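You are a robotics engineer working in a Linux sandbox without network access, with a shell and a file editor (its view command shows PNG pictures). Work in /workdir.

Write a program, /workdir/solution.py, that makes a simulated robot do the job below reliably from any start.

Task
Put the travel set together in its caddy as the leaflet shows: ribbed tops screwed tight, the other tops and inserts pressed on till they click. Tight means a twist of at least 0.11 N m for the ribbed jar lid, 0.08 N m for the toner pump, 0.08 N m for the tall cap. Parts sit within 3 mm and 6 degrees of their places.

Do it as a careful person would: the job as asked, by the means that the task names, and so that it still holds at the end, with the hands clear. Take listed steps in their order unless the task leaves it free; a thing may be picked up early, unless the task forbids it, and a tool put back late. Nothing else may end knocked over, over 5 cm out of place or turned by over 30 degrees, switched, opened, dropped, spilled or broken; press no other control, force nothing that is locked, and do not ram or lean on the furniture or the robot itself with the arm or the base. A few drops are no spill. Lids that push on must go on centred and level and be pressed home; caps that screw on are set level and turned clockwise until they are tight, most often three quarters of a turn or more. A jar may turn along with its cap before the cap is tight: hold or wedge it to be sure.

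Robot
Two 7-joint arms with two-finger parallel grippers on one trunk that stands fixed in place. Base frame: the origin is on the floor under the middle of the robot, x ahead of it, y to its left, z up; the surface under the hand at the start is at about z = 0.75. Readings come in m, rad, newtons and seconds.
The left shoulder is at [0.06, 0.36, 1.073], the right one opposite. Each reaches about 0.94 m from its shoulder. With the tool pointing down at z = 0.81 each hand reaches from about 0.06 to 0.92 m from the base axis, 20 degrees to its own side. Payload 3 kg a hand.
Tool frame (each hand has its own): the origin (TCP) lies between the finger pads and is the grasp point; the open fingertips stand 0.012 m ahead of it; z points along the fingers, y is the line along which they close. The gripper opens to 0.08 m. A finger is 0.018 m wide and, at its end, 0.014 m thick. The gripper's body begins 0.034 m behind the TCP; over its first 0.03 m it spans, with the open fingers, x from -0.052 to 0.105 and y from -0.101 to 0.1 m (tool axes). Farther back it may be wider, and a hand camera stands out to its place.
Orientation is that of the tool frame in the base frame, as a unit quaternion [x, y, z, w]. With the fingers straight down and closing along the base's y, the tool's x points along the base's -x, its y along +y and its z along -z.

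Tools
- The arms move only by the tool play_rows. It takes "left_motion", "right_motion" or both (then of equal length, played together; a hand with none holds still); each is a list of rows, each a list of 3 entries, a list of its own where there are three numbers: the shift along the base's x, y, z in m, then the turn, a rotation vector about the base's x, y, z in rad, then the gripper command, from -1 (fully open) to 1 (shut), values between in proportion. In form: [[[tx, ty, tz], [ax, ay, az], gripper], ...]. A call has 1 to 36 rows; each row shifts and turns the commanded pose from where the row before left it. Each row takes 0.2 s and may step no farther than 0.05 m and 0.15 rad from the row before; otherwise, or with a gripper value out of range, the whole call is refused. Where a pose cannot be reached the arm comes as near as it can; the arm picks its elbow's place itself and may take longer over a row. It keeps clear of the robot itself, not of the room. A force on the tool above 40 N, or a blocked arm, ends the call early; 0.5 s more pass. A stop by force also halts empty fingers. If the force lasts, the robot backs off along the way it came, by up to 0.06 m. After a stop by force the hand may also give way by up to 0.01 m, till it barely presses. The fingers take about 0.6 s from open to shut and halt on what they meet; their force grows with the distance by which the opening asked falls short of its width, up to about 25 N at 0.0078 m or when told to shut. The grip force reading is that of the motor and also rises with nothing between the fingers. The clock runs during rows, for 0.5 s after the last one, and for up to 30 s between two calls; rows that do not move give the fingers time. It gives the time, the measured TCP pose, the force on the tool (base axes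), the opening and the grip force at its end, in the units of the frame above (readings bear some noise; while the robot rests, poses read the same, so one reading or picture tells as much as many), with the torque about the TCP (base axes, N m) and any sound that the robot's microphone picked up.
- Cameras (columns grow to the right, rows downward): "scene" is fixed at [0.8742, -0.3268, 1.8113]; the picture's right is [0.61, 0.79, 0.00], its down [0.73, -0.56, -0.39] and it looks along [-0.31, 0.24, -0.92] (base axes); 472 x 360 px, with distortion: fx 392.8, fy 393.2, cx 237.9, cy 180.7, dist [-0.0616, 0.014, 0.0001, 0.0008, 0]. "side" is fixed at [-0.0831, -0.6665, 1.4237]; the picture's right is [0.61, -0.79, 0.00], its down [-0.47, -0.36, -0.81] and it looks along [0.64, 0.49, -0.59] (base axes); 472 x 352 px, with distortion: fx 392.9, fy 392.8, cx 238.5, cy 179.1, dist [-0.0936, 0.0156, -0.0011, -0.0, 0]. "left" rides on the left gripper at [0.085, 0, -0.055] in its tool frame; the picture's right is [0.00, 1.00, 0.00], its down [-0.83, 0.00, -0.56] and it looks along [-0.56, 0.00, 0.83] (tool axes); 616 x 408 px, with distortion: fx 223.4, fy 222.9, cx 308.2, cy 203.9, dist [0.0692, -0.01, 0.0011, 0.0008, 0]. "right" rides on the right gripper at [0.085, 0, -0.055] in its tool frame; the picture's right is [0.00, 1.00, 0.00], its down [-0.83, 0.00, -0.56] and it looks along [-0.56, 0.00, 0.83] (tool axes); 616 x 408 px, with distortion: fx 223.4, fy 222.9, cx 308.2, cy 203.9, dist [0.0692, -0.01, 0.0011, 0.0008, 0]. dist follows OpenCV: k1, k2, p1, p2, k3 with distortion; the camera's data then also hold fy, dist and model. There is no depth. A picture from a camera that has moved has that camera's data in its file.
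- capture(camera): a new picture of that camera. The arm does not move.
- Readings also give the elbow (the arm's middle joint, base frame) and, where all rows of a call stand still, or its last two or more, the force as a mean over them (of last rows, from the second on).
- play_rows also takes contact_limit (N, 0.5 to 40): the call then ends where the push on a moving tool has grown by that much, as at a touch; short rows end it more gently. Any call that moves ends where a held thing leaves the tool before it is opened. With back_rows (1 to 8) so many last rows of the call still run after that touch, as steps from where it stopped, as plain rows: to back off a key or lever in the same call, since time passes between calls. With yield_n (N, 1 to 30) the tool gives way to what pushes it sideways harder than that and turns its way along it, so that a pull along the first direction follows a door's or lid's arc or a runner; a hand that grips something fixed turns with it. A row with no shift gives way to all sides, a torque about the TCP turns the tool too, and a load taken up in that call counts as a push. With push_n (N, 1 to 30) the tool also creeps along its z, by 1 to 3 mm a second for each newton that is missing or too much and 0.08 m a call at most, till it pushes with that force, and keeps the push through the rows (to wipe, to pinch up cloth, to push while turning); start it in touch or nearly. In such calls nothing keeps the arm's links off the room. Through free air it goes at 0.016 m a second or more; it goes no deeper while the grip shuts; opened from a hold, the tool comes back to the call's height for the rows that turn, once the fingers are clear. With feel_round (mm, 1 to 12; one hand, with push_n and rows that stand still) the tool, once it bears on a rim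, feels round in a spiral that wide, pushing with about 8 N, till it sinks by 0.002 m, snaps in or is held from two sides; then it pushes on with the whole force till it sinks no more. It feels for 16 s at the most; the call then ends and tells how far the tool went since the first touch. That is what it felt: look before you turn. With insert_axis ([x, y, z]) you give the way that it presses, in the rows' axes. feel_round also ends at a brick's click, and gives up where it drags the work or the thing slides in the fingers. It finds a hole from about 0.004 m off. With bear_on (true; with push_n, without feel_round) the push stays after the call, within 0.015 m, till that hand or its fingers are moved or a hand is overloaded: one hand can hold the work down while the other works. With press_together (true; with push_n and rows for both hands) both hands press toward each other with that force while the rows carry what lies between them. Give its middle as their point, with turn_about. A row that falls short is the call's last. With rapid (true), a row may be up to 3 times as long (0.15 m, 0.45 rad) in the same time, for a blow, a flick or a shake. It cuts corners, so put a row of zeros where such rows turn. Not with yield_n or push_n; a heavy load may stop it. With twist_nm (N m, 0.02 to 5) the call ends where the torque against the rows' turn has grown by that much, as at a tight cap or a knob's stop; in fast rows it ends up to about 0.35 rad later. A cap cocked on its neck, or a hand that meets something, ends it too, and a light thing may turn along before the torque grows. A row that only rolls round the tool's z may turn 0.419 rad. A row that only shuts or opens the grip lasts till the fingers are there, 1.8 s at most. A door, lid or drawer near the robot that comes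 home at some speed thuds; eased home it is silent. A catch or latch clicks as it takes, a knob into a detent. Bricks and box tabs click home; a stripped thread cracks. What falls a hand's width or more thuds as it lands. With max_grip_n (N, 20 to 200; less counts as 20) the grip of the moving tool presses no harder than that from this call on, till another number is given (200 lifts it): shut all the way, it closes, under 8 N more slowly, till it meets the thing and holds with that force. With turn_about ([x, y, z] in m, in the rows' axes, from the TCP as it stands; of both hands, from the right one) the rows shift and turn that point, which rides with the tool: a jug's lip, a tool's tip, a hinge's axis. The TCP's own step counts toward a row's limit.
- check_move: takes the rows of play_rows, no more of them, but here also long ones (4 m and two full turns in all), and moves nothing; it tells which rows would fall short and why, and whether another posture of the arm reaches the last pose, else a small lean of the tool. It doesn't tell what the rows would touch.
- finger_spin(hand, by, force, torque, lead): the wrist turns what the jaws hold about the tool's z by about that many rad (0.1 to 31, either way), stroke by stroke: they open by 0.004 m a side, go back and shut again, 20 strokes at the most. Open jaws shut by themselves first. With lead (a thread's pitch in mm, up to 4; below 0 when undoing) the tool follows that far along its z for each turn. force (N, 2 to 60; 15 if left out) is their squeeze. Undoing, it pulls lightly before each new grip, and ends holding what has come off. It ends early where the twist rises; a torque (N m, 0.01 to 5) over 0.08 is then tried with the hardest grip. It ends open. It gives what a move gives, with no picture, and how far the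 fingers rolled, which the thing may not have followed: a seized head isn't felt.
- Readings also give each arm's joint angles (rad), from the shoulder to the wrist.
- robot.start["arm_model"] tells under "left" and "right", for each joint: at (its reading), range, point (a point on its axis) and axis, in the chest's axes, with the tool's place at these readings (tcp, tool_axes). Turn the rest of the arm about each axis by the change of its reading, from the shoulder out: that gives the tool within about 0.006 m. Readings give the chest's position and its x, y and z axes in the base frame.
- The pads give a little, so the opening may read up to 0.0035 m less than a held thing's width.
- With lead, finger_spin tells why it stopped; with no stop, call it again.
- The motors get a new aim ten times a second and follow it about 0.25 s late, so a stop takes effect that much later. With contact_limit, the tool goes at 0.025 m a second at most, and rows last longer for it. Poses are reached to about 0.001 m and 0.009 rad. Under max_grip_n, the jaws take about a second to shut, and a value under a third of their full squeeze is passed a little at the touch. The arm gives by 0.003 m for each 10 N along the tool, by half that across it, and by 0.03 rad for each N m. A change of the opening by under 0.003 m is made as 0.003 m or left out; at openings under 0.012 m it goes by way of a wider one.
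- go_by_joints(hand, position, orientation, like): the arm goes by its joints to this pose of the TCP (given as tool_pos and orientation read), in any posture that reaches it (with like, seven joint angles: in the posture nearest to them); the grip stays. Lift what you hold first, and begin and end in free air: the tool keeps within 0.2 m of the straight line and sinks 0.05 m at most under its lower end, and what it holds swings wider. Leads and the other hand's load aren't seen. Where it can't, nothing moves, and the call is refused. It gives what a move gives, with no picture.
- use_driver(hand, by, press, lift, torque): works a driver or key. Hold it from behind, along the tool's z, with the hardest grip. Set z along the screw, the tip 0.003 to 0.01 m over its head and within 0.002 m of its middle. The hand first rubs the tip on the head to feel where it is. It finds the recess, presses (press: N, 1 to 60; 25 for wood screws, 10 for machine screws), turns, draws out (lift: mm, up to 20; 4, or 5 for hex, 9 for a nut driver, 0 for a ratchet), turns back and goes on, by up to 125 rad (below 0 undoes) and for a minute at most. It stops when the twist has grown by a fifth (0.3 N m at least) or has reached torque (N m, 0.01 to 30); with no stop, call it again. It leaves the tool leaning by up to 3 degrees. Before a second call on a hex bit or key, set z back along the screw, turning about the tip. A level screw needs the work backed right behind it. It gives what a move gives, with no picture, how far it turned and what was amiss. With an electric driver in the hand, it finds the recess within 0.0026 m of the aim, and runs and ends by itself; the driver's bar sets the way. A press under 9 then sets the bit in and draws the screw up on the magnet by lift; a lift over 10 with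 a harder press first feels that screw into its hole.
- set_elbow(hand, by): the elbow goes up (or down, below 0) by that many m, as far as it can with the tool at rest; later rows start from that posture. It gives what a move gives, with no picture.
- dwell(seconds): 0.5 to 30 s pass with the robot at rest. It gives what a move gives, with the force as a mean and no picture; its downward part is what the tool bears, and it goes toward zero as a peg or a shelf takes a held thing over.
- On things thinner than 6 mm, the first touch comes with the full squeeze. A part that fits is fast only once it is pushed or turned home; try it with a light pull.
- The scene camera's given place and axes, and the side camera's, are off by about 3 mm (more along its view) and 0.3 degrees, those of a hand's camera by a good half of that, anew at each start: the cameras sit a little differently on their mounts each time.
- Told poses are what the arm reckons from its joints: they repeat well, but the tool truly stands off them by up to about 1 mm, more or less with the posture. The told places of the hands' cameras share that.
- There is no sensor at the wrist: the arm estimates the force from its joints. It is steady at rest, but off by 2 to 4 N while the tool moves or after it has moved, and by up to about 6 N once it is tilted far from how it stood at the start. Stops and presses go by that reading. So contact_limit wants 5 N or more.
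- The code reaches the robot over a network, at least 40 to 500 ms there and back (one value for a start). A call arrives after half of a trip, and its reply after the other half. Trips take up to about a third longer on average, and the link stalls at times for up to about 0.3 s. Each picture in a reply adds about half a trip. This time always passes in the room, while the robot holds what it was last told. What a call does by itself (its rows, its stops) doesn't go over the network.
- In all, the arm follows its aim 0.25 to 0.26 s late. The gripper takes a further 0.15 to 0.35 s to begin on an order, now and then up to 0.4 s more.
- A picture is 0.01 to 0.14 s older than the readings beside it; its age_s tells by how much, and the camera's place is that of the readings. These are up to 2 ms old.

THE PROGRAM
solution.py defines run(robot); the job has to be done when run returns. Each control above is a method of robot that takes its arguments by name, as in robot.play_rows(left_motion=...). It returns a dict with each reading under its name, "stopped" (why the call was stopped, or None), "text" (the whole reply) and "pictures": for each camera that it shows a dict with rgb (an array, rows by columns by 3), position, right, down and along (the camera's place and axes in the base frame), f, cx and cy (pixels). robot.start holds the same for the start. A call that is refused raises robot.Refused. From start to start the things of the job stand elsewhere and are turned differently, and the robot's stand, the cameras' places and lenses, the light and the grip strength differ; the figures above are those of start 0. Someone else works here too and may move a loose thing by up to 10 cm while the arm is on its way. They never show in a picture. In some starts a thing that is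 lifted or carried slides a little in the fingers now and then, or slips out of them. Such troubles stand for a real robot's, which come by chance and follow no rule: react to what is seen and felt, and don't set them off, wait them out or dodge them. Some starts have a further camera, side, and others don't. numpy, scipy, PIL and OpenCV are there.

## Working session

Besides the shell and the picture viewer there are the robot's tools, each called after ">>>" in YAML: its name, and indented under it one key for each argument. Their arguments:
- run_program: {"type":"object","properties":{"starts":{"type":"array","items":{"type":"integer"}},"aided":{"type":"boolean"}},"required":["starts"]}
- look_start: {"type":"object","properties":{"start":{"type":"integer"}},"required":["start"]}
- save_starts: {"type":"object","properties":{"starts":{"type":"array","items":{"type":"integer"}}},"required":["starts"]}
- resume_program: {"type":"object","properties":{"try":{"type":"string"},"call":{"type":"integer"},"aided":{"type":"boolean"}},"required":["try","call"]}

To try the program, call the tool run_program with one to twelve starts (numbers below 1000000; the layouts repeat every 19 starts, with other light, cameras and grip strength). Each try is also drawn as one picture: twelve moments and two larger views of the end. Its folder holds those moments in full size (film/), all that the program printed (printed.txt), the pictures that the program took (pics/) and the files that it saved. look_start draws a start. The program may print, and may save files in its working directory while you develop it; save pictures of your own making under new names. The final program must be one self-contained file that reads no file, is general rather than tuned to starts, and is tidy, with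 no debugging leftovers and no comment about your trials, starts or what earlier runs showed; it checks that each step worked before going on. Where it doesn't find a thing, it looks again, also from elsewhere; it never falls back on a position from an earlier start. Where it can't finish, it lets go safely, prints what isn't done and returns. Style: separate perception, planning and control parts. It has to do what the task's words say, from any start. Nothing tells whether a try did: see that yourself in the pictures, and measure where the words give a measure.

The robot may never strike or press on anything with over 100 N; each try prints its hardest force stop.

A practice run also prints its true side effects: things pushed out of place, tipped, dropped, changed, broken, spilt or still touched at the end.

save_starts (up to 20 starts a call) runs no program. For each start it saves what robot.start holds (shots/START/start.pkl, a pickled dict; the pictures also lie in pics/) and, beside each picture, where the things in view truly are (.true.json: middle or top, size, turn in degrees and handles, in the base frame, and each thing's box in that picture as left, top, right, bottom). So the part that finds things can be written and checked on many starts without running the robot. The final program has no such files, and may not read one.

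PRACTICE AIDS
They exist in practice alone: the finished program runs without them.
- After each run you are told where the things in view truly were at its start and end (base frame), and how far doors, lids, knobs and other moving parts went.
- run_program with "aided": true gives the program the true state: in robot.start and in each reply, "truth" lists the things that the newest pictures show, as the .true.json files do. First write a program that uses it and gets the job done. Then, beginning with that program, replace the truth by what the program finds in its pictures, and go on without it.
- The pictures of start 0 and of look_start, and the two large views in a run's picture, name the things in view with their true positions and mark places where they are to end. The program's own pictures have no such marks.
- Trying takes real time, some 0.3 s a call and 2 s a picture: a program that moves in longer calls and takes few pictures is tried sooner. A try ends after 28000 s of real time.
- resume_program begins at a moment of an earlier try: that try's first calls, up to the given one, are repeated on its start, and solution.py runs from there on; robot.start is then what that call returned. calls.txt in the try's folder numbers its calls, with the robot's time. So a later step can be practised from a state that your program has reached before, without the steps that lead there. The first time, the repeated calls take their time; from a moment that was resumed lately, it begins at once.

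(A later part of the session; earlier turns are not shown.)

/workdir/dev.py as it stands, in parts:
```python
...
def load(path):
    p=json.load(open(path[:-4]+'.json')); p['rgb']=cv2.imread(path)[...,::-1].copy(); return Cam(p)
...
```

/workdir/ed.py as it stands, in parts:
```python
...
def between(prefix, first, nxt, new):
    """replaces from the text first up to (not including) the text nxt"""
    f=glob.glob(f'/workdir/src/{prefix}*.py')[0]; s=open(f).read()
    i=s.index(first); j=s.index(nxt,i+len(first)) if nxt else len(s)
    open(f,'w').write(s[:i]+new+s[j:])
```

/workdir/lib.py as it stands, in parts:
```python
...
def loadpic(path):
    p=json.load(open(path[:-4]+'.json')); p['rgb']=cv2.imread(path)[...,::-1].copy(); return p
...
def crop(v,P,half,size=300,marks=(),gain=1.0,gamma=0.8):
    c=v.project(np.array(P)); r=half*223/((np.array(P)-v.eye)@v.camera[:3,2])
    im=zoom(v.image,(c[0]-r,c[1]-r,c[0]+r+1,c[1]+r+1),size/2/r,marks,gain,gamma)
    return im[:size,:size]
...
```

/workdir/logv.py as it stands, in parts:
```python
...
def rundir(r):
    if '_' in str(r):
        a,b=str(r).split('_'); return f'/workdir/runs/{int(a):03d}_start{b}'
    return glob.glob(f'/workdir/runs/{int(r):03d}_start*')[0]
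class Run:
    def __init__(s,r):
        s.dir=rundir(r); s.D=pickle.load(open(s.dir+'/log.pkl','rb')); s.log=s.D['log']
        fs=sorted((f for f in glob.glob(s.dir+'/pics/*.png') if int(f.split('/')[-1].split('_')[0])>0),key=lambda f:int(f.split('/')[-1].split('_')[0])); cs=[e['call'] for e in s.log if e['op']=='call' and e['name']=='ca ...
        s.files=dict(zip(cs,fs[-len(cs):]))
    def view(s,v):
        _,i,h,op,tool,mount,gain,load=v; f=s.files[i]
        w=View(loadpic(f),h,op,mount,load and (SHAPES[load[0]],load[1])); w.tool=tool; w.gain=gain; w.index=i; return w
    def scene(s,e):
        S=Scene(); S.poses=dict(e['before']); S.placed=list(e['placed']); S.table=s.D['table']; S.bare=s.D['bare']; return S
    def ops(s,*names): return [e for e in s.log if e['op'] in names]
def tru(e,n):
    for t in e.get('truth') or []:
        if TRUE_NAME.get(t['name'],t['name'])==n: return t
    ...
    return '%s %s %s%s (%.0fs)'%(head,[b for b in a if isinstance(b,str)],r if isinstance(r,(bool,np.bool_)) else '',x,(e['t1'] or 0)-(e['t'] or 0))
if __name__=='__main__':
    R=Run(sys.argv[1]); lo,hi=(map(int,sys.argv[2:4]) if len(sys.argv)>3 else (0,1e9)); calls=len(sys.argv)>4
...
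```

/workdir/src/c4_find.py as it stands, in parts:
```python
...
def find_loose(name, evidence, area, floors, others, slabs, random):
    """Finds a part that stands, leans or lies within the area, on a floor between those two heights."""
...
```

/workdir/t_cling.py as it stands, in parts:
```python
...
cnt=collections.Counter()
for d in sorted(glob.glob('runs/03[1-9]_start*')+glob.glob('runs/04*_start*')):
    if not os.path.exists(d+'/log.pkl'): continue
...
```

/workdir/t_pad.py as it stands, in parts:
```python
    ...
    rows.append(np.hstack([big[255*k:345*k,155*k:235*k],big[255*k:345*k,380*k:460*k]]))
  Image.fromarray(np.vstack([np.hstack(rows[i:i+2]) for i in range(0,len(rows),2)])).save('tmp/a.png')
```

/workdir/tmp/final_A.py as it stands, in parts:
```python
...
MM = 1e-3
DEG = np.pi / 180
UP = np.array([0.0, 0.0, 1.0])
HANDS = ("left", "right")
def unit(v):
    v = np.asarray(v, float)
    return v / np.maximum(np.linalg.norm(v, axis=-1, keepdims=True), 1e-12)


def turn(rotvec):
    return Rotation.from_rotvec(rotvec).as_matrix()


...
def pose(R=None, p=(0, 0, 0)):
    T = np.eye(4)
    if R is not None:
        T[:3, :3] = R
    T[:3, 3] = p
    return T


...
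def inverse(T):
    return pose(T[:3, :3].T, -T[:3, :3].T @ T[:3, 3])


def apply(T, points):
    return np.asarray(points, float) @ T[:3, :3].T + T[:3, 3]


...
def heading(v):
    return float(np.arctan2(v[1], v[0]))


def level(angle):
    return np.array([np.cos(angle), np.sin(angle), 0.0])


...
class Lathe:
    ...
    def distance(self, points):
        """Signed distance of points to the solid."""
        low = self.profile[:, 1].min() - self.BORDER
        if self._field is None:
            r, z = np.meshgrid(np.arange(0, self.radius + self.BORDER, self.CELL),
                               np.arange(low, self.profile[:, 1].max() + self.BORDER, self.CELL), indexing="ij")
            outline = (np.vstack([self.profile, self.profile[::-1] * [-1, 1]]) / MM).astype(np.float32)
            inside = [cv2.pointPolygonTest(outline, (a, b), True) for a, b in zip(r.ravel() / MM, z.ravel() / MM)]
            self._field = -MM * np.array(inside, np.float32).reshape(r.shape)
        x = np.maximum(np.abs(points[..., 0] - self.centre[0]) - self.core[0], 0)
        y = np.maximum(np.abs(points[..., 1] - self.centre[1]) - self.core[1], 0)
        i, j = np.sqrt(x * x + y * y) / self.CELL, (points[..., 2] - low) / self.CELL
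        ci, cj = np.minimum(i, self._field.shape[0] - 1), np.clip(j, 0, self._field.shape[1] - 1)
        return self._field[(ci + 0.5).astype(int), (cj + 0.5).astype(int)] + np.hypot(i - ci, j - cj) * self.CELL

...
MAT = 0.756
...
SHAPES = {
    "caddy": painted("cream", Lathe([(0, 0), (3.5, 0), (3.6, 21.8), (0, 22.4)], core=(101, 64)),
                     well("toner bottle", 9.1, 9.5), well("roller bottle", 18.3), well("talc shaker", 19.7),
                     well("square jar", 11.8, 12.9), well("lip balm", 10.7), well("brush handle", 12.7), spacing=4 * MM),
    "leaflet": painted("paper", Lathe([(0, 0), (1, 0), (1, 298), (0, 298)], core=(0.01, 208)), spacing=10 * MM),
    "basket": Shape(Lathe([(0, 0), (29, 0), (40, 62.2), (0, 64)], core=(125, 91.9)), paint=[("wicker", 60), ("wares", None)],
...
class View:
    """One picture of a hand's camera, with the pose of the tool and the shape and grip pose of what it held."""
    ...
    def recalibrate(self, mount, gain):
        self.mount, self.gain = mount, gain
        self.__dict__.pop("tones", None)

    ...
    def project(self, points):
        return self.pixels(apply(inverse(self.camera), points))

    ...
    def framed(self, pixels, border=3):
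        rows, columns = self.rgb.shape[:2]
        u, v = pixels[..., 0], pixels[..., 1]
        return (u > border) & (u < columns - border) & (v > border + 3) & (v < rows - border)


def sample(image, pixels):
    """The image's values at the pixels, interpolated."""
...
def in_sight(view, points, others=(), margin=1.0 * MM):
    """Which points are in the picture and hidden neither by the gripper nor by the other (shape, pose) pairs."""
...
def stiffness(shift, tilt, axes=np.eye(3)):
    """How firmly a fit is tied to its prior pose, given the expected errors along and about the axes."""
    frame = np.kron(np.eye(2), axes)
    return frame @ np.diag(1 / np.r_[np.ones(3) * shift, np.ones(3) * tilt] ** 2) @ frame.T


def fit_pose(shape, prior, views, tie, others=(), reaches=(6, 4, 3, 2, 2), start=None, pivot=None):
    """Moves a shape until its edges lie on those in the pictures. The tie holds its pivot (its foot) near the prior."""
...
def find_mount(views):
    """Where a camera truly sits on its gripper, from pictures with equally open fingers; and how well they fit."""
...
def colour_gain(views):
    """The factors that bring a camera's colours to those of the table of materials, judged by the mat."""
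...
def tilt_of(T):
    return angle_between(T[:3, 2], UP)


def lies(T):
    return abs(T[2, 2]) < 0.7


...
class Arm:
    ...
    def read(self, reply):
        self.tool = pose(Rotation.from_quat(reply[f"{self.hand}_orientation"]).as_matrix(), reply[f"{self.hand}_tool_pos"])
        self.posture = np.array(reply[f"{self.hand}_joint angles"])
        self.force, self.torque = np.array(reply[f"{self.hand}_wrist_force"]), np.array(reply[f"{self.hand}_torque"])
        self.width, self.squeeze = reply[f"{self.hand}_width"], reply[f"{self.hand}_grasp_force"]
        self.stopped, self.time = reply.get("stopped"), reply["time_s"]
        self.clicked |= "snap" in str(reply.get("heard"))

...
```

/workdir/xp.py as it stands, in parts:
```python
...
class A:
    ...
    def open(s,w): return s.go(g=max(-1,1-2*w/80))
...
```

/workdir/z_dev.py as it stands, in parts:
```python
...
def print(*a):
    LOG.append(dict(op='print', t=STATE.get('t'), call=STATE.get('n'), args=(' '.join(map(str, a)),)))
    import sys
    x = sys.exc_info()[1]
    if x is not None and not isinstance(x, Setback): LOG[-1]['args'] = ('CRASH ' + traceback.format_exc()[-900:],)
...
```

```bash
cd /workdir && cat > raw.py <<'E'
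"""helpers for runs without log.pkl.  python raw.py RUN x,y,z half lo hi [n=..] : crops round a point"""
from logv import *
def rawviews(r,lo=1,hi=9999):
    out=[]
    for f in sorted(glob.glob(rundir(r)+'/pics/*.png'),key=lambda f:int(f.split('/')[-1].split('_')[0])):
        n,h=f.split('/')[-1][:-4].split('_'); n=int(n)
        if lo<=n<=hi and h in HANDS:
            v=View(loadpic(f),h,0.08); v.index=n; out.append(v)
    return out
if __name__=='__main__':
    opt=dict(a.split('=') for a in sys.argv if '=' in a)
    P=np.array(eval(sys.argv[2]))/1000; ims=[]; size=int(opt.get('s',200))
    for v in rawviews(sys.argv[1],int(sys.argv[4]),int(sys.argv[5])):
        if v.framed(v.project(P)) and np.linalg.norm(P-v.eye)<float(opt.get('d',0.35)):
            im=np.ascontiguousarray(crop(v,P,float(sys.argv[3])/1000,size)[...,::-1]); im=cv2.resize(im,(size,size)); cv2.putText(im,str(v.index)+v.hand[0],(3,14),0,0.5,(0,255,255),2); ims.append(im)
    print(len(ims)); ims=ims[::int(opt.get('e',1))][:int(opt.get('m',24))]
    n=int(opt.get('n',6)); ims+=[0*ims[0]]*(-len(ims)%n)
    cv2.imwrite('tmp/a.png',np.vstack([np.hstack(ims[i:i+n]) for i in range(0,len(ims),n)]))
E
python raw.py 40_109 652,-254,760 50 1 999 e=3 m=30
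```

```text
124
```

View /workdir/tmp/a.png

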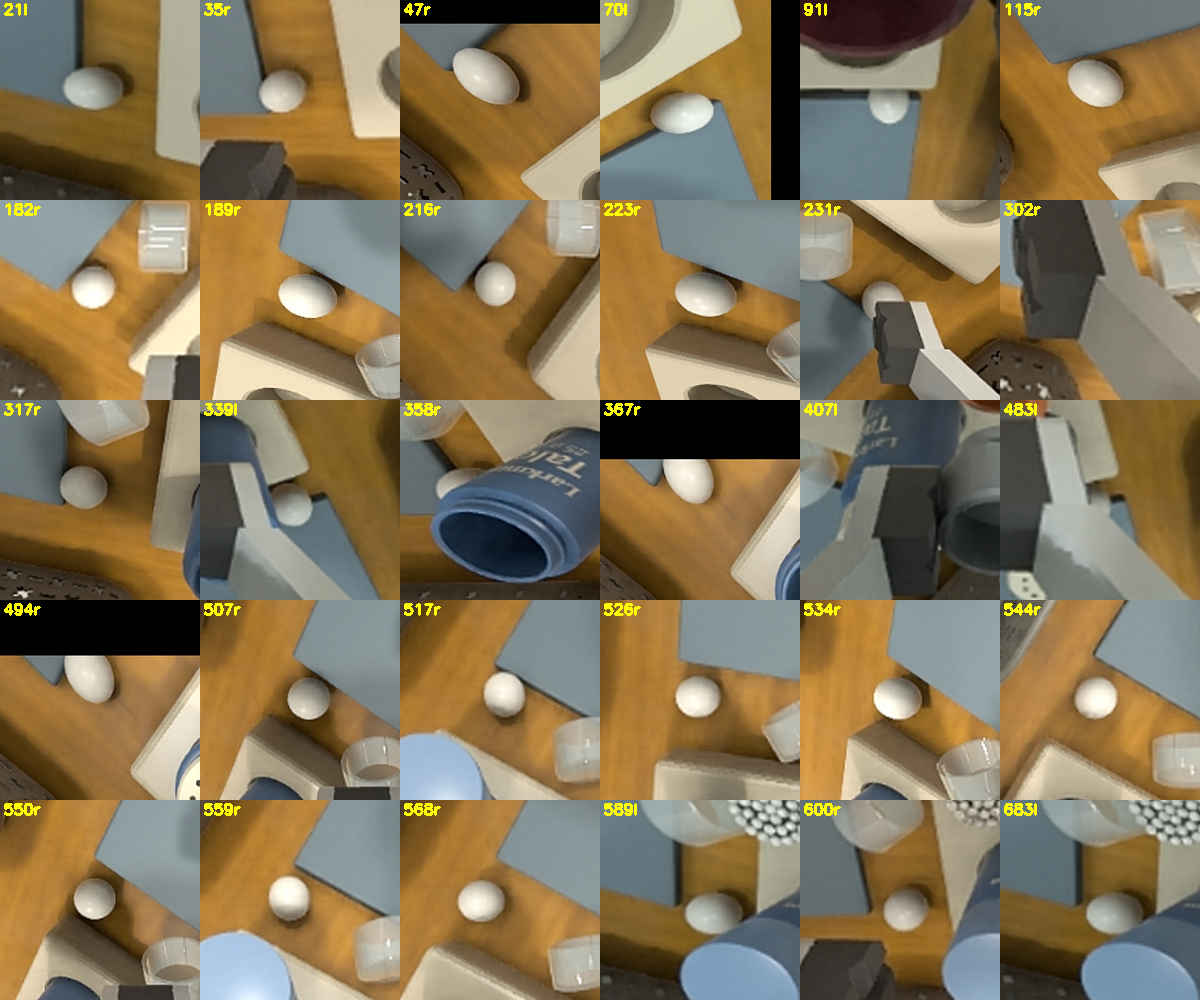

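View /workdir/runs/040_start98/film.png

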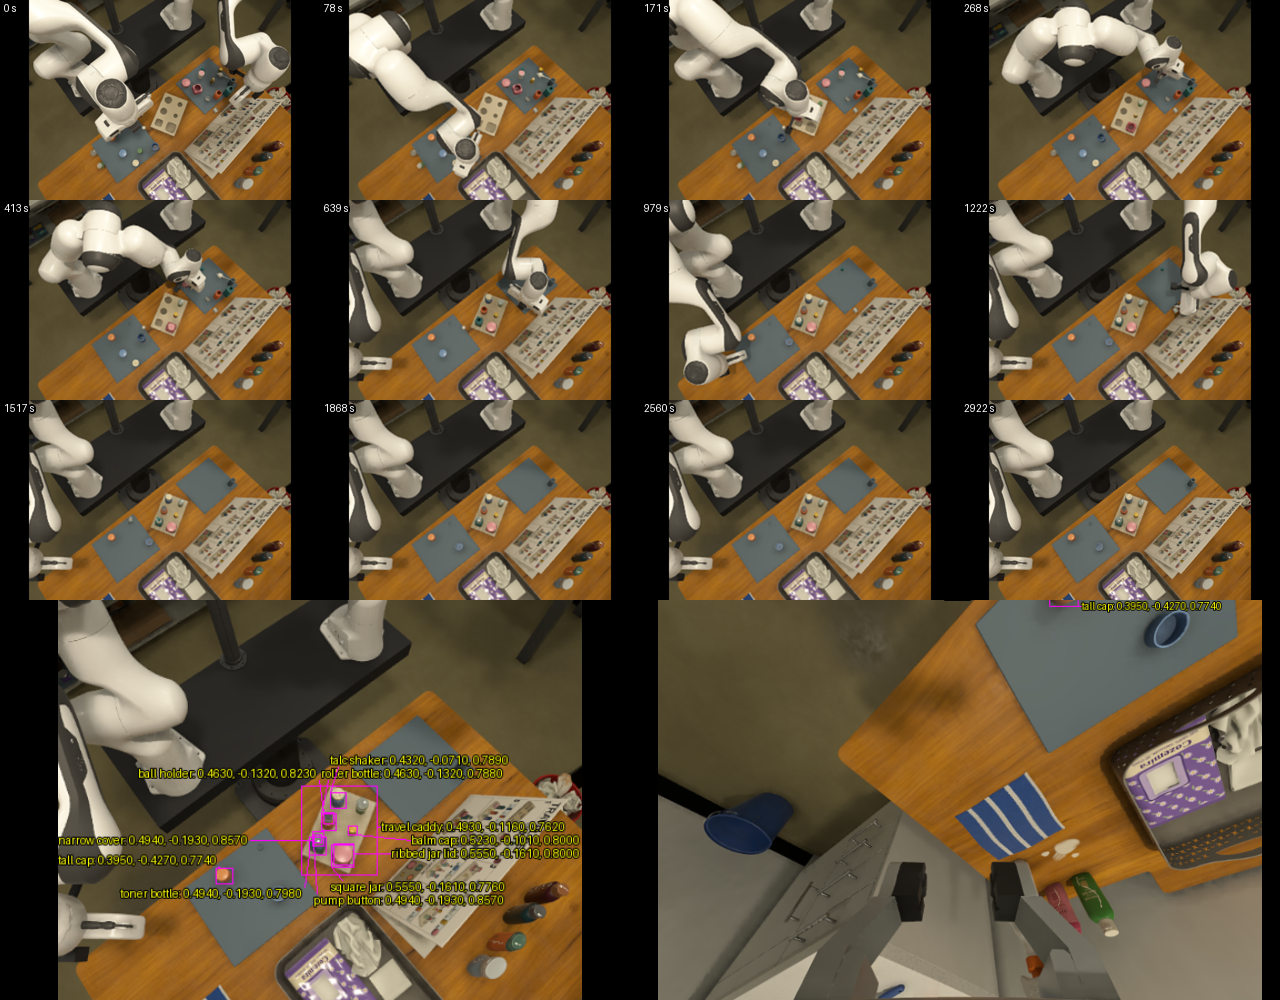

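```bash
cd /workdir && cat t_mock.py; ls runs/040_start98/pics | grep png | sort -n | tr '\n' ' ' | sed 's/.png//g; s/_right/r/g; s/_left/l/g' | cut -c1-1100
```

```text
"""Control flow and routes against a kinematic mock of the robot; perception is replaced by the stored survey."""
from lib import *
use('a_','b1','b2','b3','b4','b5','c1','c2','c3','c4','c5','c6','d1','d2','e1','e2')
import types
class Refused(Exception): pass
def raised_seed(K,T,q):
    for _ in range(3):
        points,axes,R,p=K.forward(q); e=np.r_[T[:3,3]-p[0],0.3*rotvec_of(T[:3,:3]@R[0].T)]; J=np.concatenate([np.cross(axes,p[:,None]-points),0.3*axes],2)[0].T; q=q+np.linalg.pinv(J)@e
    return q
class Fake:
    Refused=Refused
    def __init__(s,start):
        s.start=start; s.K={h:Kinematics(start['arm_model'][h],pose(np.array(start['chest axes']).T,start['chest position'])) for h in HANDS}
        s.q={h:np.array(start[h+'_joint angles']) for h in HANDS}; s.w={h:0.08 for h in HANDS}; s.held={h:0 for h in HANDS}; s.t=0; s.pics=0; s.jumps=0; s.turned=0; s.bad=[]
        s.start={**start,**s.reply()}
    def reply(s,**k):
        o=dict(stopped=None,time_s=s.t)
        for h in HANDS:
            T=s.K[h].tools(s.q[h])[0]; o.update({h+'_tool_pos':T[:3,3],h+'_orientation':Rotation.from_matrix(T[:3,:3]).as_quat(),h+'_joint angles':s.q[h],h+'_wrist_force':[0,0,0],h+'_width':s.w[h],h+'_torque':[0,0,0],h+'_grasp_force':25})
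        return {**o,**k}
    def play_rows(s,**k):
        h='left' if 'left_motion' in k else 'right'; rows=k[h+'_motion']; assert 1<=len(rows)<=36; T=s.K[h].tools(s.q[h])[0]; extra={}; s.t+=0.8
        for d,w,g in rows:
            assert np.linalg.norm(d)<=0.05 and np.linalg.norm(w)<=0.15 and -1<=g<=1,(d,w,g)
            T=pose(turn(w)@T[:3,:3],T[:3,3]+d); (q,),(ok,)=s.K[h].solve(T,s.q[h],False,8); s.q[h]=q=raised_seed(s.K[h],T,q) if ok else q; s.t+=max(0.2,np.linalg.norm(d)/0.025*('contact_limit' in k))
            if not ok: s.bad.append('unreach %s %s %s %s'%(h,T[:3,3].round(2),q.round(2),[x for x in k if 'motion' not in x]))
            if g<1 and 0.04*(1-g)>s.held[h]: s.held[h]=0
            s.w[h]=max(0.04*(1-g),s.held[h])
            if 'push_n' in k:
                s.turned-=w[2]
                if s.turned>2*np.pi*STEPS[s.job.arms[h].load].turns: extra[h+'_torque']=[0,0,0.5]
                else: T=raised(T,w[2]*0.003/2/np.pi); s.q[h]=raised_seed(s.K[h],T,q)
        if k.get('contact_limit',0)>10: extra['heard']='snap'; s.turned=0
        if k.get('contact_limit',0)==TOUCH: s.turned=0
        return s.reply(**extra)
    def go_by_joints(s,hand,position,orientation,like):
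        (q,),(ok,)=s.K[hand].solve(pose(Rotation.from_quat(orientation).as_matrix(),position),np.array(like),False,20)
        if not ok: raise Refused()
        s.t+=0.8+2*np.abs(q-s.q[hand]).max(); s.q[hand]=q; s.jumps+=1; return s.reply()
def sim(s,D=None,quiet=False):
    D=D or {n:v[0] for n,v in pickle.load(open(f'tmp/det{s}.pkl','rb')).items()}; R=Fake(pickle.load(open(f'shots/{s%19}/start.pkl','rb'))); J=R.job=Assembler(R); S=J.scene; out=[]; t0=time.time()
    def look(a): R.pics+=1; R.t+=0.5; return types.SimpleNamespace(eye=apply(a.tool,CAMERA_MOUNT[:3,3]))
    hold=Arm.hold
    def held(a,name,grip): R.held[a.hand]=grip.width; return hold(a,name,grip)
    for a in J.arms.values(): a.look=types.MethodType(look,a); a.calibrate=lambda v:None; a.hold=types.MethodType(held,a)
    def fixtures(v): S.poses.update({n:D[n] for n in ("left mat", "right mat", "leaflet", "basket", "caddy", "pump stand")}); S.table,S.bare=pickle.load(open(f'tmp/bare{s}.pkl','rb')); return True
    def parts(names,views,c,r):
        if len(views)<6: out.append('%d views'%len(views))
        for n in names: S.put(n,D[n])
    O=J.observer; O.find_fixtures=fixtures; O.find_parts=parts; O.confirm=O.follow_socket=lambda *a:True; O.check_neighbours=lambda *a:None; O.orient=lambda n,v:S.oriented.add(n); O.grip_seen=lambda n,held,v:held; O.measure_seated=lambda n,v:S.put(n,S.seat(n))
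    pick,deliver=J.pick,J.deliver; now={}
    J.shove=lambda p:(out.append('SHOVE '+p.name),S.put(p.name,shifted(S.poses[p.name],p.shift)))
    def pick_(p):
        now.update(p=p,a=tilt_of(S.poses[p.name]),start=S.poses[p.name][:3,3],room=J.planner.room(p.tool[None],hull(p.grip.width+FINGER_PLAY,standoff(p.name)),(p.name,))[0],t=R.t); return pick(p)
    def deliver_(arm,goals):
        deliver(arm,goals); p=now['p']
        if goals.kind!='seat': out.append('%s:%s %.0f>%.0f%s w%.0f %.0fcm'%(p.name,p.hand[0],now['a']/DEG,tilt_of(S.poses[p.name])/DEG,goals.kind[0],p.grip.width*1000,100*np.linalg.norm(S.poses[p.name][:3,3]-now['start'])))
        if now['room']<2*MM: out.append('tight %s %.1f'%(p.name,now['room']*1000))
        if R.t-now['t']>90: out.append('slow %s %.0f'%(p.name,R.t-now['t']))
    J.pick,J.deliver=pick_,deliver_; globals()['print']=lambda *a,**k: out.append(' '.join(map(str,a)).upper())
    try: J.work(); J.finish()
    except Setback as x: out.append('STOP %s'%x)
    finally: del globals()['print']
    left=S.agenda
    print(s,'cpu %.0f t %.0f pics %d jumps %d'%(time.time()-t0,R.t,R.pics,R.jumps),'LEFT %s'%left if left else '',R.bad[:1] or '',' | '.join(out),flush=True)
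if __name__=='__main__':
    for s in (list(map(int,sys.argv[1:])) or STARTS): sim(s)
000l 000r 000_scene 000_side 004r 008l 010l 013l 015l 017l 020l 024r 027r 029r 031r 034r 037r 039r 046r 048r 058r 062l 065l 071l 073l 081l 087r 089r 092r 094r 096r 105r 107r 115r 118r 120r 126r 128r 167r 169r 177l 180l 182l 184l 186l 192l 194l 202l 205r 207r 213r 215r 228l 230l 235l 237l 248r 250r 256r 258r 288r 297r 299r 301r 309r 311r 317r 322l 324l 330l 332l 340l 342l 344l 350l 352l 358l 363r 366r 371r 373r 385l 387l 392l 394l 406r 408r 413r 415r 426l 428l 433l 435l 468l 476l 481r 483r 489r 491r 494r 496r 498r 500r 502r 504r 506r 508r 510r 513l 515l 518l 520l 522l 525r 527r 529r 531r 533r 535r 538r 540r 542r 544r 546r 549l 551l 553l 555l 557l 559l 563r 565r 567r 569r 571r 573r 575r 577r 579r 581r 583r 585r 587r 591l 593l 595l 597l 599l 604r 606r 608r 610r 612r 614r 617r 619r 621r 623r 625r 627r 629r 631r 633r 635r 637r 641r 643r 645r 647r 649r 653l 655l 657l 659l 661l 664r 666r 668r 670r 672r 675l 677l 679l 682l 684l 686l 689r 691r 693r 695r 697r 699r 701r 703r 705r 707r 713r 715r 723r 725r 727r 732l 734l 739l 748r 750r 760l 762l 766l 768l 770l 775l 777l 809l 817l 819l 824l 833r 8
```

```bash
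cd /workdir && python raw.py 40_98 430,-250,760 90 1 760 e=3 m=30 d=0.45
```

```text
112
```

View /workdir/tmp/a.png

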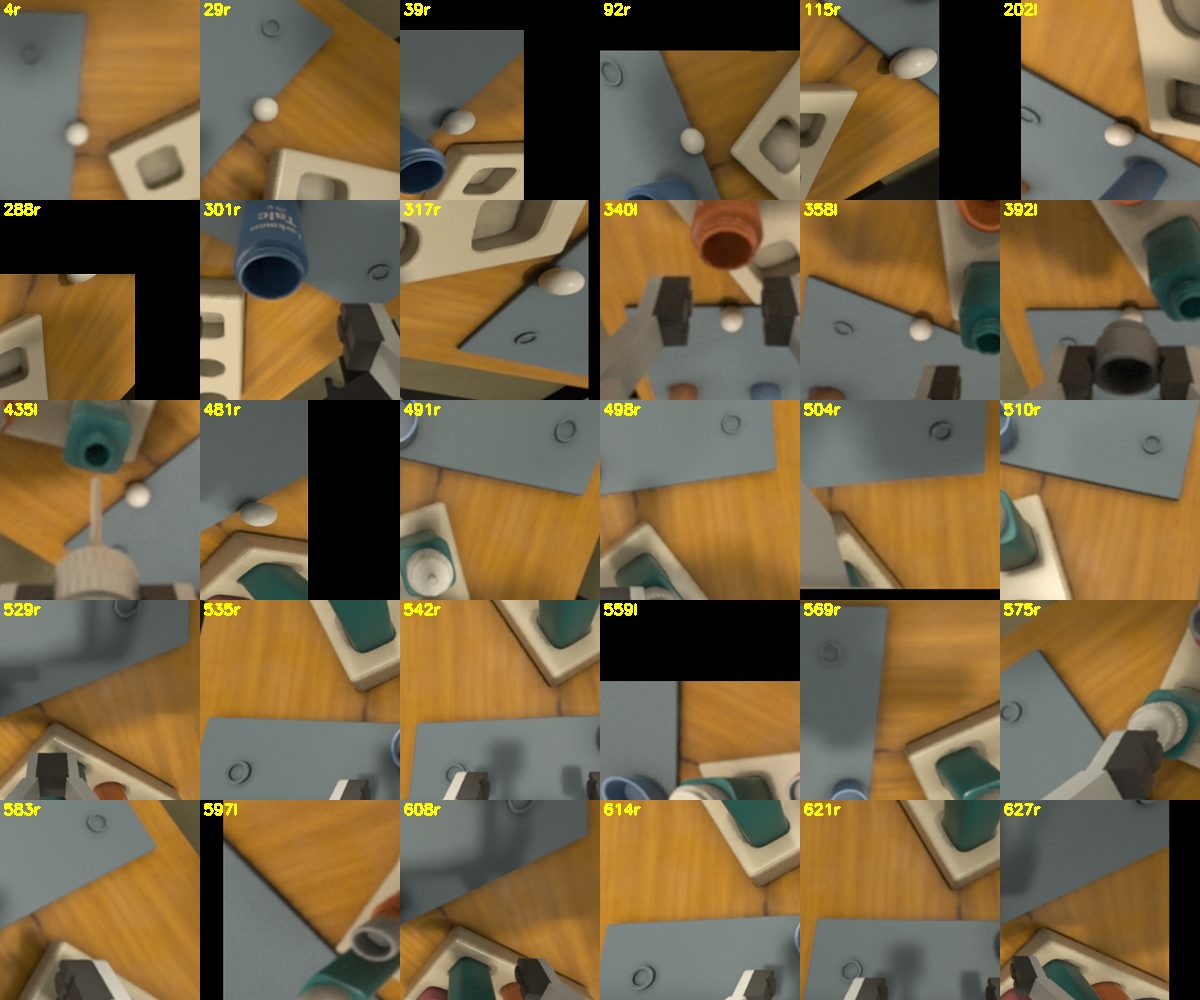

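```bash
cd /workdir && python raw.py 40_98 530,-300,765 40 489 548 m=24 d=0.45
```

```text
21
```

View /workdir/tmp/a.png

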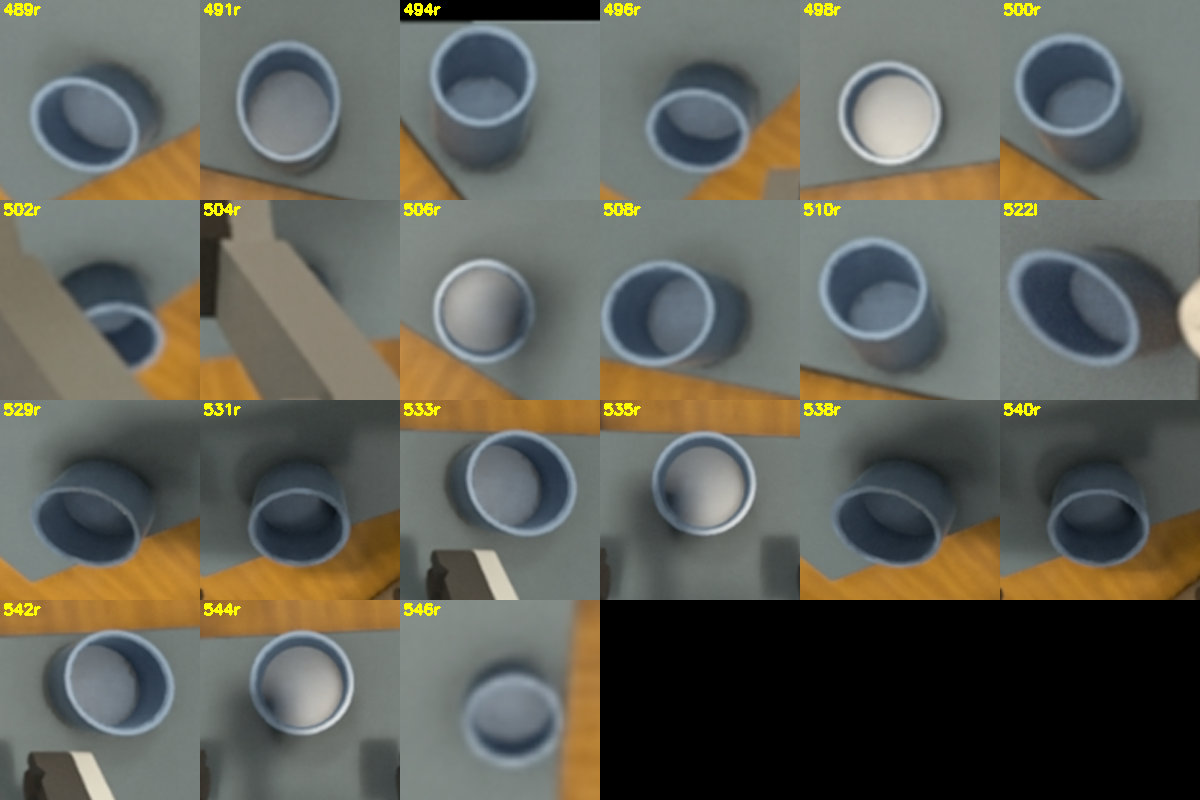

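```bash
cd /workdir && cat > t_open.py <<'E'
from logv import *
rows=[]
for d in sorted(glob.glob('runs/03[1-9]_start*')):
    r=d.split('/')[1].replace('start','').lstrip('0')
    if r in ('33_44','33_46') or not glob.glob(d+'/log.pkl'): continue
    R=Run(r)
    for e in R.ops('confirm'):
        n=e['args'][0]; sh=SHAPES[n]
        if not sh.bore or sh.clear or not e.get('result'): continue
        T=e['after'][n]; t=tru(e,n)
        try: vs=[R.view(v) for v in e['args'][1]]
        except Exception: continue
        S=R.scene(e); S.poses=e['after']
        for v in vs: v.__dict__.pop('image',None); v.load=None
        rows.append((r,e['call'],n,T,t and t['tilt'],[(R.files[v.index],v.hand,v.opening,v.tool,v.mount,v.gain) for v in vs],{k:x for k,x in e['after'].items() if k!=n}))
pickle.dump(rows,open('tmp/open.pkl','wb'))
import collections
print(collections.Counter((n,round(tilt_of(T)/DEG/90)*90,t if t is None else round(t/90)*90) for r,c,n,T,t,v,o in rows))
E
python t_open.py
```

```text
Counter({('balm cap', 0, 0): 56, ('talc cap', 0, None): 53, ('tall cap', 0, 0): 53, ('jar lid', 0, 0): 51, ('pump button', 0, 0): 44, ('balm cap', 90, 90): 42, ('tall cap', 90, 90): 9, ('balm cap', 180, 180): 2})
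```

```bash
cd /workdir && cat > t_open2.py <<'E'
from raw import *
rows=pickle.load(open('tmp/open.pkl','rb'))
def feats(shape,T,view,others,end):
    ring=np.array([level(a*DEG) for a in range(0,360,15)])
    sight=unit(apply(inverse(T),view.eye)-shape.middle)
    top=end*shape.height*UP
    disc=np.vstack([0.25*ring,0.55*ring])*shape.bore+top
    rim=ring*(shape.bore+shape.radius)/2+top
    lip=ring*(shape.bore-0.8*MM)+top
    wall=[shape.radius*level(heading(sight)+a)+h*shape.height*UP for a in np.linspace(-0.6,0.6,7) for h in (0.35,0.5,0.65)]
    if (2*end-1)*sight[2]>0.35 and in_sight(view,apply(T,np.vstack([disc,wall])),others).mean()>0.9:
        d,r,w,l=(sample(view.tones,view.project(apply(T,p)))[:,2] for p in (disc,rim,wall,lip))
        return [np.median(r)+0.5*np.median(w)-1.5*np.median(d)-0.55,np.median(r)-np.median(d),np.median(r-l),np.quantile(r-l,0.75),sight[2],np.linalg.norm(view.eye-T[:3,3])]
out=[]
for r,c,n,T,t,vs,o in rows:
    for f,h,op,tool,mount,gain in vs:
        v=View(loadpic(f),h,op,mount); v.tool=tool; v.gain=gain
        for end in (0,1):
            F=feats(SHAPES[n],T,v,[(SHAPES[k],x) for k,x in o.items() if not k.endswith('mat')],end)
            if F: out.append((n,'lying' if lies(T) else 'vert',end,r,c,F))
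V=rawviews('40_98',1,1500); R=[v for v in V if v.hand=='right']; mount,_=find_mount([v for v in R if 20<v.index<36]); gain=colour_gain([v for v in R if v.index<36])
sh=SHAPES['talc cap']; 
for v in R: v.recalibrate(mount,gain); v.opening=0.055
use_=[v for v in R if 489<=v.index<=640]
T=pose(turn([np.pi,0,0]),[0.531,-0.3,MAT+sh.height]); f=fit_pose(sh,T,use_[:6],stiffness([5*MM,5*MM,MM],0.002),(),(9,7,5,3,2,2)); print(f.pose[:3,3],f.support)
for v in use_:
    g=fit_pose(sh,f.pose,[v],stiffness([1*MM,1*MM,.3*MM],0.002),(),(3,2,2))
    F=feats(sh,g.pose,v,[],0)
    if F and g.support>0.4: out.append(('talc cap','vert',0,'40_98',v.index,F))
pickle.dump(out,open('tmp/open2.pkl','wb'))
import collections
G=collections.defaultdict(list)
for n,k,end,r,c,F in out: G[n,k,end].append(F)
for k in sorted(G):
    A=np.array(G[k]); print(k,len(A),' '.join('[%.2f %.2f %.2f]'%tuple(np.quantile(A[:,i],[0,.5,1])) for i in range(4)))
E
python t_open2.py
```

```text
[ 0.53 -0.29  0.78] 0.6852834417848207
('balm cap', 'lying', 0) 16 [-0.03 0.36 0.98] [0.04 0.38 0.74] [0.13 0.35 0.47] [0.32 0.71 0.97]
('balm cap', 'lying', 1) 23 [-0.30 -0.01 0.53] [-0.01 0.09 0.41] [-0.03 0.04 0.42] [0.02 0.09 0.62]
('balm cap', 'vert', 0) 1 [0.99 0.99 0.99] [1.27 1.27 1.27] [0.65 0.65 0.65] [0.96 0.96 0.96]
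('balm cap', 'vert', 1) 108 [-1.08 -0.81 -0.14] [-0.18 0.00 0.35] [-0.07 -0.01 0.13] [-0.03 0.03 0.21]
('jar lid', 'vert', 1) 99 [-1.21 -0.62 -0.07] [-0.15 0.04 0.41] [-0.06 -0.00 0.02] [-0.03 0.02 0.06]
('pump button', 'vert', 1) 88 [-1.57 -0.69 -0.11] [-0.42 0.02 0.26] [-0.16 -0.00 0.18] [-0.07 0.06 0.35]
('talc cap', 'vert', 0) 38 [-0.80 -0.16 1.01] [-0.08 0.43 1.14] [0.03 0.57 0.66] [0.23 0.64 0.81]
('talc cap', 'vert', 1) 105 [-1.36 -0.81 -0.40] [-0.41 -0.04 0.17] [-0.35 -0.03 0.02] [-0.04 -0.00 0.04]
('tall cap', 'lying', 0) 2 [-0.32 0.34 1.00] [-0.06 0.37 0.80] [0.00 0.18 0.36] [0.14 0.45 0.76]
('tall cap', 'lying', 1) 6 [-0.39 -0.27 -0.09] [-0.15 0.06 0.11] [0.01 0.04 0.05] [0.03 0.08 0.15]
('tall cap', 'vert', 1) 104 [-1.36 -0.90 -0.24] [-0.53 -0.13 0.18] [-0.31 -0.10 0.01] [-0.27 -0.03 0.06]
```

```bash
cd /workdir && cat > t_open3.py <<'E'
import pickle,collections,numpy as np
out=pickle.load(open('tmp/open2.pkl','rb'))
print([(r,c,end,round(F[0],2),round(F[3],2),round(F[4],2)) for n,k,end,r,c,F in out if k=='lying' and (F[3]>0.2)!=(end==0)])
print([(c,round(F[0],2),round(F[2],2),round(F[3],2),round(F[4],2),round(F[5],2)) for n,k,end,r,c,F in out if r=='40_98' and F[3]<0.5])
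print([(r,c,n,round(F[0],2),round(F[2],2),round(F[3],2),round(F[4],2)) for n,k,end,r,c,F in out if k=='vert' and end==1 and F[3]>0.17])
for name,f in dict(q=lambda F:F[3]-0.25,m=lambda F:F[2]-0.15,mq=lambda F:(F[2]+F[3])/2-0.2).items():
    G=collections.defaultdict(lambda:collections.defaultdict(list))
    for n,k,end,r,c,F in out:
        if k=='vert': G[n,end][r,c].append(f(F))
    print(name,{k:(round(min(map(np.mean,g.values())),2),round(max(map(np.mean,g.values())),2)) for k,g in G.items()})
E
python t_open3.py | sed 's/np.float64//g; s/np.float32//g'
```

```text
[('33_39', 454, 0, (-0.32), (0.14), (-0.62)), ('35_57', 148, 1, (0.09), (0.28), (0.61)), ('38_73', 337, 1, (0.53), (0.62), (0.63))]
[(496, (-0.33), (0.43), (0.48), (-0.79), (0.27)), (506, (-0.34), (0.3), (0.35), (-1.0), (0.21)), (546, (-0.73), (0.03), (0.23), (-0.9), (0.44)), (567, (-0.16), (0.3), (0.39), (-1.0), (0.21)), (569, (-0.38), (0.39), (0.48), (-0.82), (0.26)), (583, (-0.15), (0.3), (0.34), (-1.0), (0.21)), (585, (-0.37), (0.42), (0.49), (-0.82), (0.26))]
[('31_0', 168, 'balm cap', (-0.41), (0.11), (0.18), (0.79)), ('31_11', 425, 'pump button', (-0.67), (0.15), (0.19), (0.79)), ('33_52', 469, 'pump button', (-0.4), (0.12), (0.23), (0.78)), ('34_13', 518, 'pump button', (-0.59), (0.14), (0.18), (0.79)), ('34_3', 470, 'pump button', (-0.11), (0.1), (0.18), (0.98)), ('34_40', 420, 'pump button', (-0.17), (0.13), (0.17), (0.98)), ('35_66', 492, 'pump button', (-0.88), (0.04), (0.18), (0.79)), ('35_71', 444, 'pump button', (-0.38), (0.18), (0.35), (0.79)), ('38_58', 434, 'pump button', (-0.19), (0.13), (0.17), (0.98)), ('38_65', 534, 'pump button', (-0.17), (0.14), (0.18), (0.98)), ('38_80', 194, 'balm cap', (-0.5), (0.13), (0.21), (0.78)), ('39_73', 508, 'pump button', (-1.09), (0.0), (0.21), (0.78))]
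q {('balm cap', 1): ((-0.27), (-0.11)), ('jar lid', 1): ((-0.28), (-0.21)), ('talc cap', 1): ((-0.29), (-0.23)), ('pump button', 1): ((-0.25), (-0.08)), ('tall cap', 1): ((-0.41), (-0.21)), ('balm cap', 0): ((0.71), (0.71)), ('talc cap', 0): ((-0.02), (0.56))}
m {('balm cap', 1): ((-0.2), (-0.06)), ('jar lid', 1): ((-0.21), (-0.13)), ('talc cap', 1): ((-0.43), (-0.15)), ('pump button', 1): ((-0.23), (-0.06)), ('tall cap', 1): ((-0.4), (-0.17)), ('balm cap', 0): ((0.5), (0.5)), ('talc cap', 0): ((-0.12), (0.51))}
mq {('balm cap', 1): ((-0.23), (-0.09)), ('jar lid', 1): ((-0.25), (-0.17)), ('talc cap', 1): ((-0.34), (-0.19)), ('pump button', 1): ((-0.24), (-0.08)), ('tall cap', 1): ((-0.4), (-0.2)), ('balm cap', 0): ((0.6), (0.6)), ('talc cap', 0): ((-0.07), (0.54))}
```

```bash
cd /workdir && python - <<'E'
from ed import *
between("c4", '''    A bore is darker than its rim and than the wall."""''', '''def find_loose(''', '''    The wall of a bore is darker than its rim, whereas its floor may shine."""
    ring, found = np.array([level(angle * DEG) for angle in range(0, 360, 15)]), []
    rim, lip = (apply(T, ring * radius + end * shape.height * UP) for radius in ((shape.bore + shape.radius) / 2, shape.bore - 0.8 * MM))
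    for view in views:
        if (2 * end - 1) * unit(view.eye - apply(T, shape.middle)) @ T[:3, 2] > 0.35 and in_sight(view, rim, others).mean() > 0.9:
            darkening = sample(view.tones, view.project(rim)) - sample(view.tones, view.project(lip))
            found.append(np.quantile(darkening[:, 2], 0.75) - 0.22)
    return float(np.mean(found)) if found else 0.0


''')
E
grep -n -A14 "^def openness" src/c4_find.py | cut -c1-150; cat > t_slips2.py <<'E'
import pickle,glob,collections
C=collections.Counter(); L=[]
for d in sorted(glob.glob('runs/03[1-9]_start*')+glob.glob('runs/04*_start*')):
    r=d.split('/')[1].replace('start','').lstrip('0')
    if r in ('33_44','33_46') or r.startswith(('37','39')): continue
    if glob.glob(d+'/log.pkl'): P=[e['args'][0] for e in pickle.load(open(d+'/log.pkl','rb'))['log'] if e['op']=='print']
    else: P=open(d+'/printed.txt').read().split('\n')
    s=[p[13:].split(' slipped')[0] for p in P if 'slipped' in p]
    C.update(s); L.append((r,s))
print(C,len(L)); print([x for x in L if x[1]])
E
python t_slips2.py
```

```text
135:def openness(shape, T, views, others, end):
136-    """How open a cap looks at its foot (0) or its top (1): above 0 if open, below if shut, 0 if out of sight.
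137-
138-    The wall of a bore is darker than its rim, whereas its floor may shine."""
139-    ring, found = np.array([level(angle * DEG) for angle in range(0, 360, 15)]), []
140-    rim, lip = (apply(T, ring * radius + end * shape.height * UP) for radius in ((shape.bore + shape.radius) / 2, shape.bore - 0.8 * MM))
141-    for view in views:
142-        if (2 * end - 1) * unit(view.eye - apply(T, shape.middle)) @ T[:3, 2] > 0.35 and in_sight(view, rim, others).mean() > 0.9:
143-            darkening = sample(view.tones, view.project(rim)) - sample(view.tones, view.project(lip))
144-            found.append(np.quantile(darkening[:, 2], 0.75) - 0.22)
145-    return float(np.mean(found)) if found else 0.0
146-
147-
148-def find_loose(name, evidence, area, floors, others, slabs, random):
149-    """Finds a part that stands, leans or lies within the area, on a floor between those two heights."""
Counter({'wide cover': 4, 'talc shaker': 3, 'roller bottle': 3, 'brush handle': 2, 'square jar': 2, 'cream refill': 2, 'sifter': 2, 'balm cap': 2, 'toner bottle': 1, 'lip balm': 1, 'toner pump': 1, 'tall cap': 1, 'ball holder': 1, 'jar lid': 1, 'talc cap': 1, 'narrow cover': 1, 'brush head': 1}) 64
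[('31_3', ['toner bottle']), ('31_7', ['brush handle']), ('33_13', ['lip balm', 'square jar']), ('33_3', ['talc shaker', 'toner pump']), ('33_39', ['tall cap']), ('34_13', ['square jar']), ('34_3', ['roller bottle']), ('34_40', ['cream refill']), ('34_54', ['talc shaker', 'sifter']), ('35_3', ['talc shaker']), ('35_58', ['roller bottle', 'roller bottle']), ('35_62', ['ball holder']), ('35_68', ['brush handle']), ('38_58', ['jar lid']), ('38_62', ['balm cap', 'sifter']), ('38_65', ['balm cap']), ('38_73', ['wide cover', 'wide cover']), ('38_80', ['wide cover']), ('40_109', ['wide cover']), ('40_98', ['cream refill', 'talc cap', 'narrow cover']), ('40_99', ['brush head'])]
```

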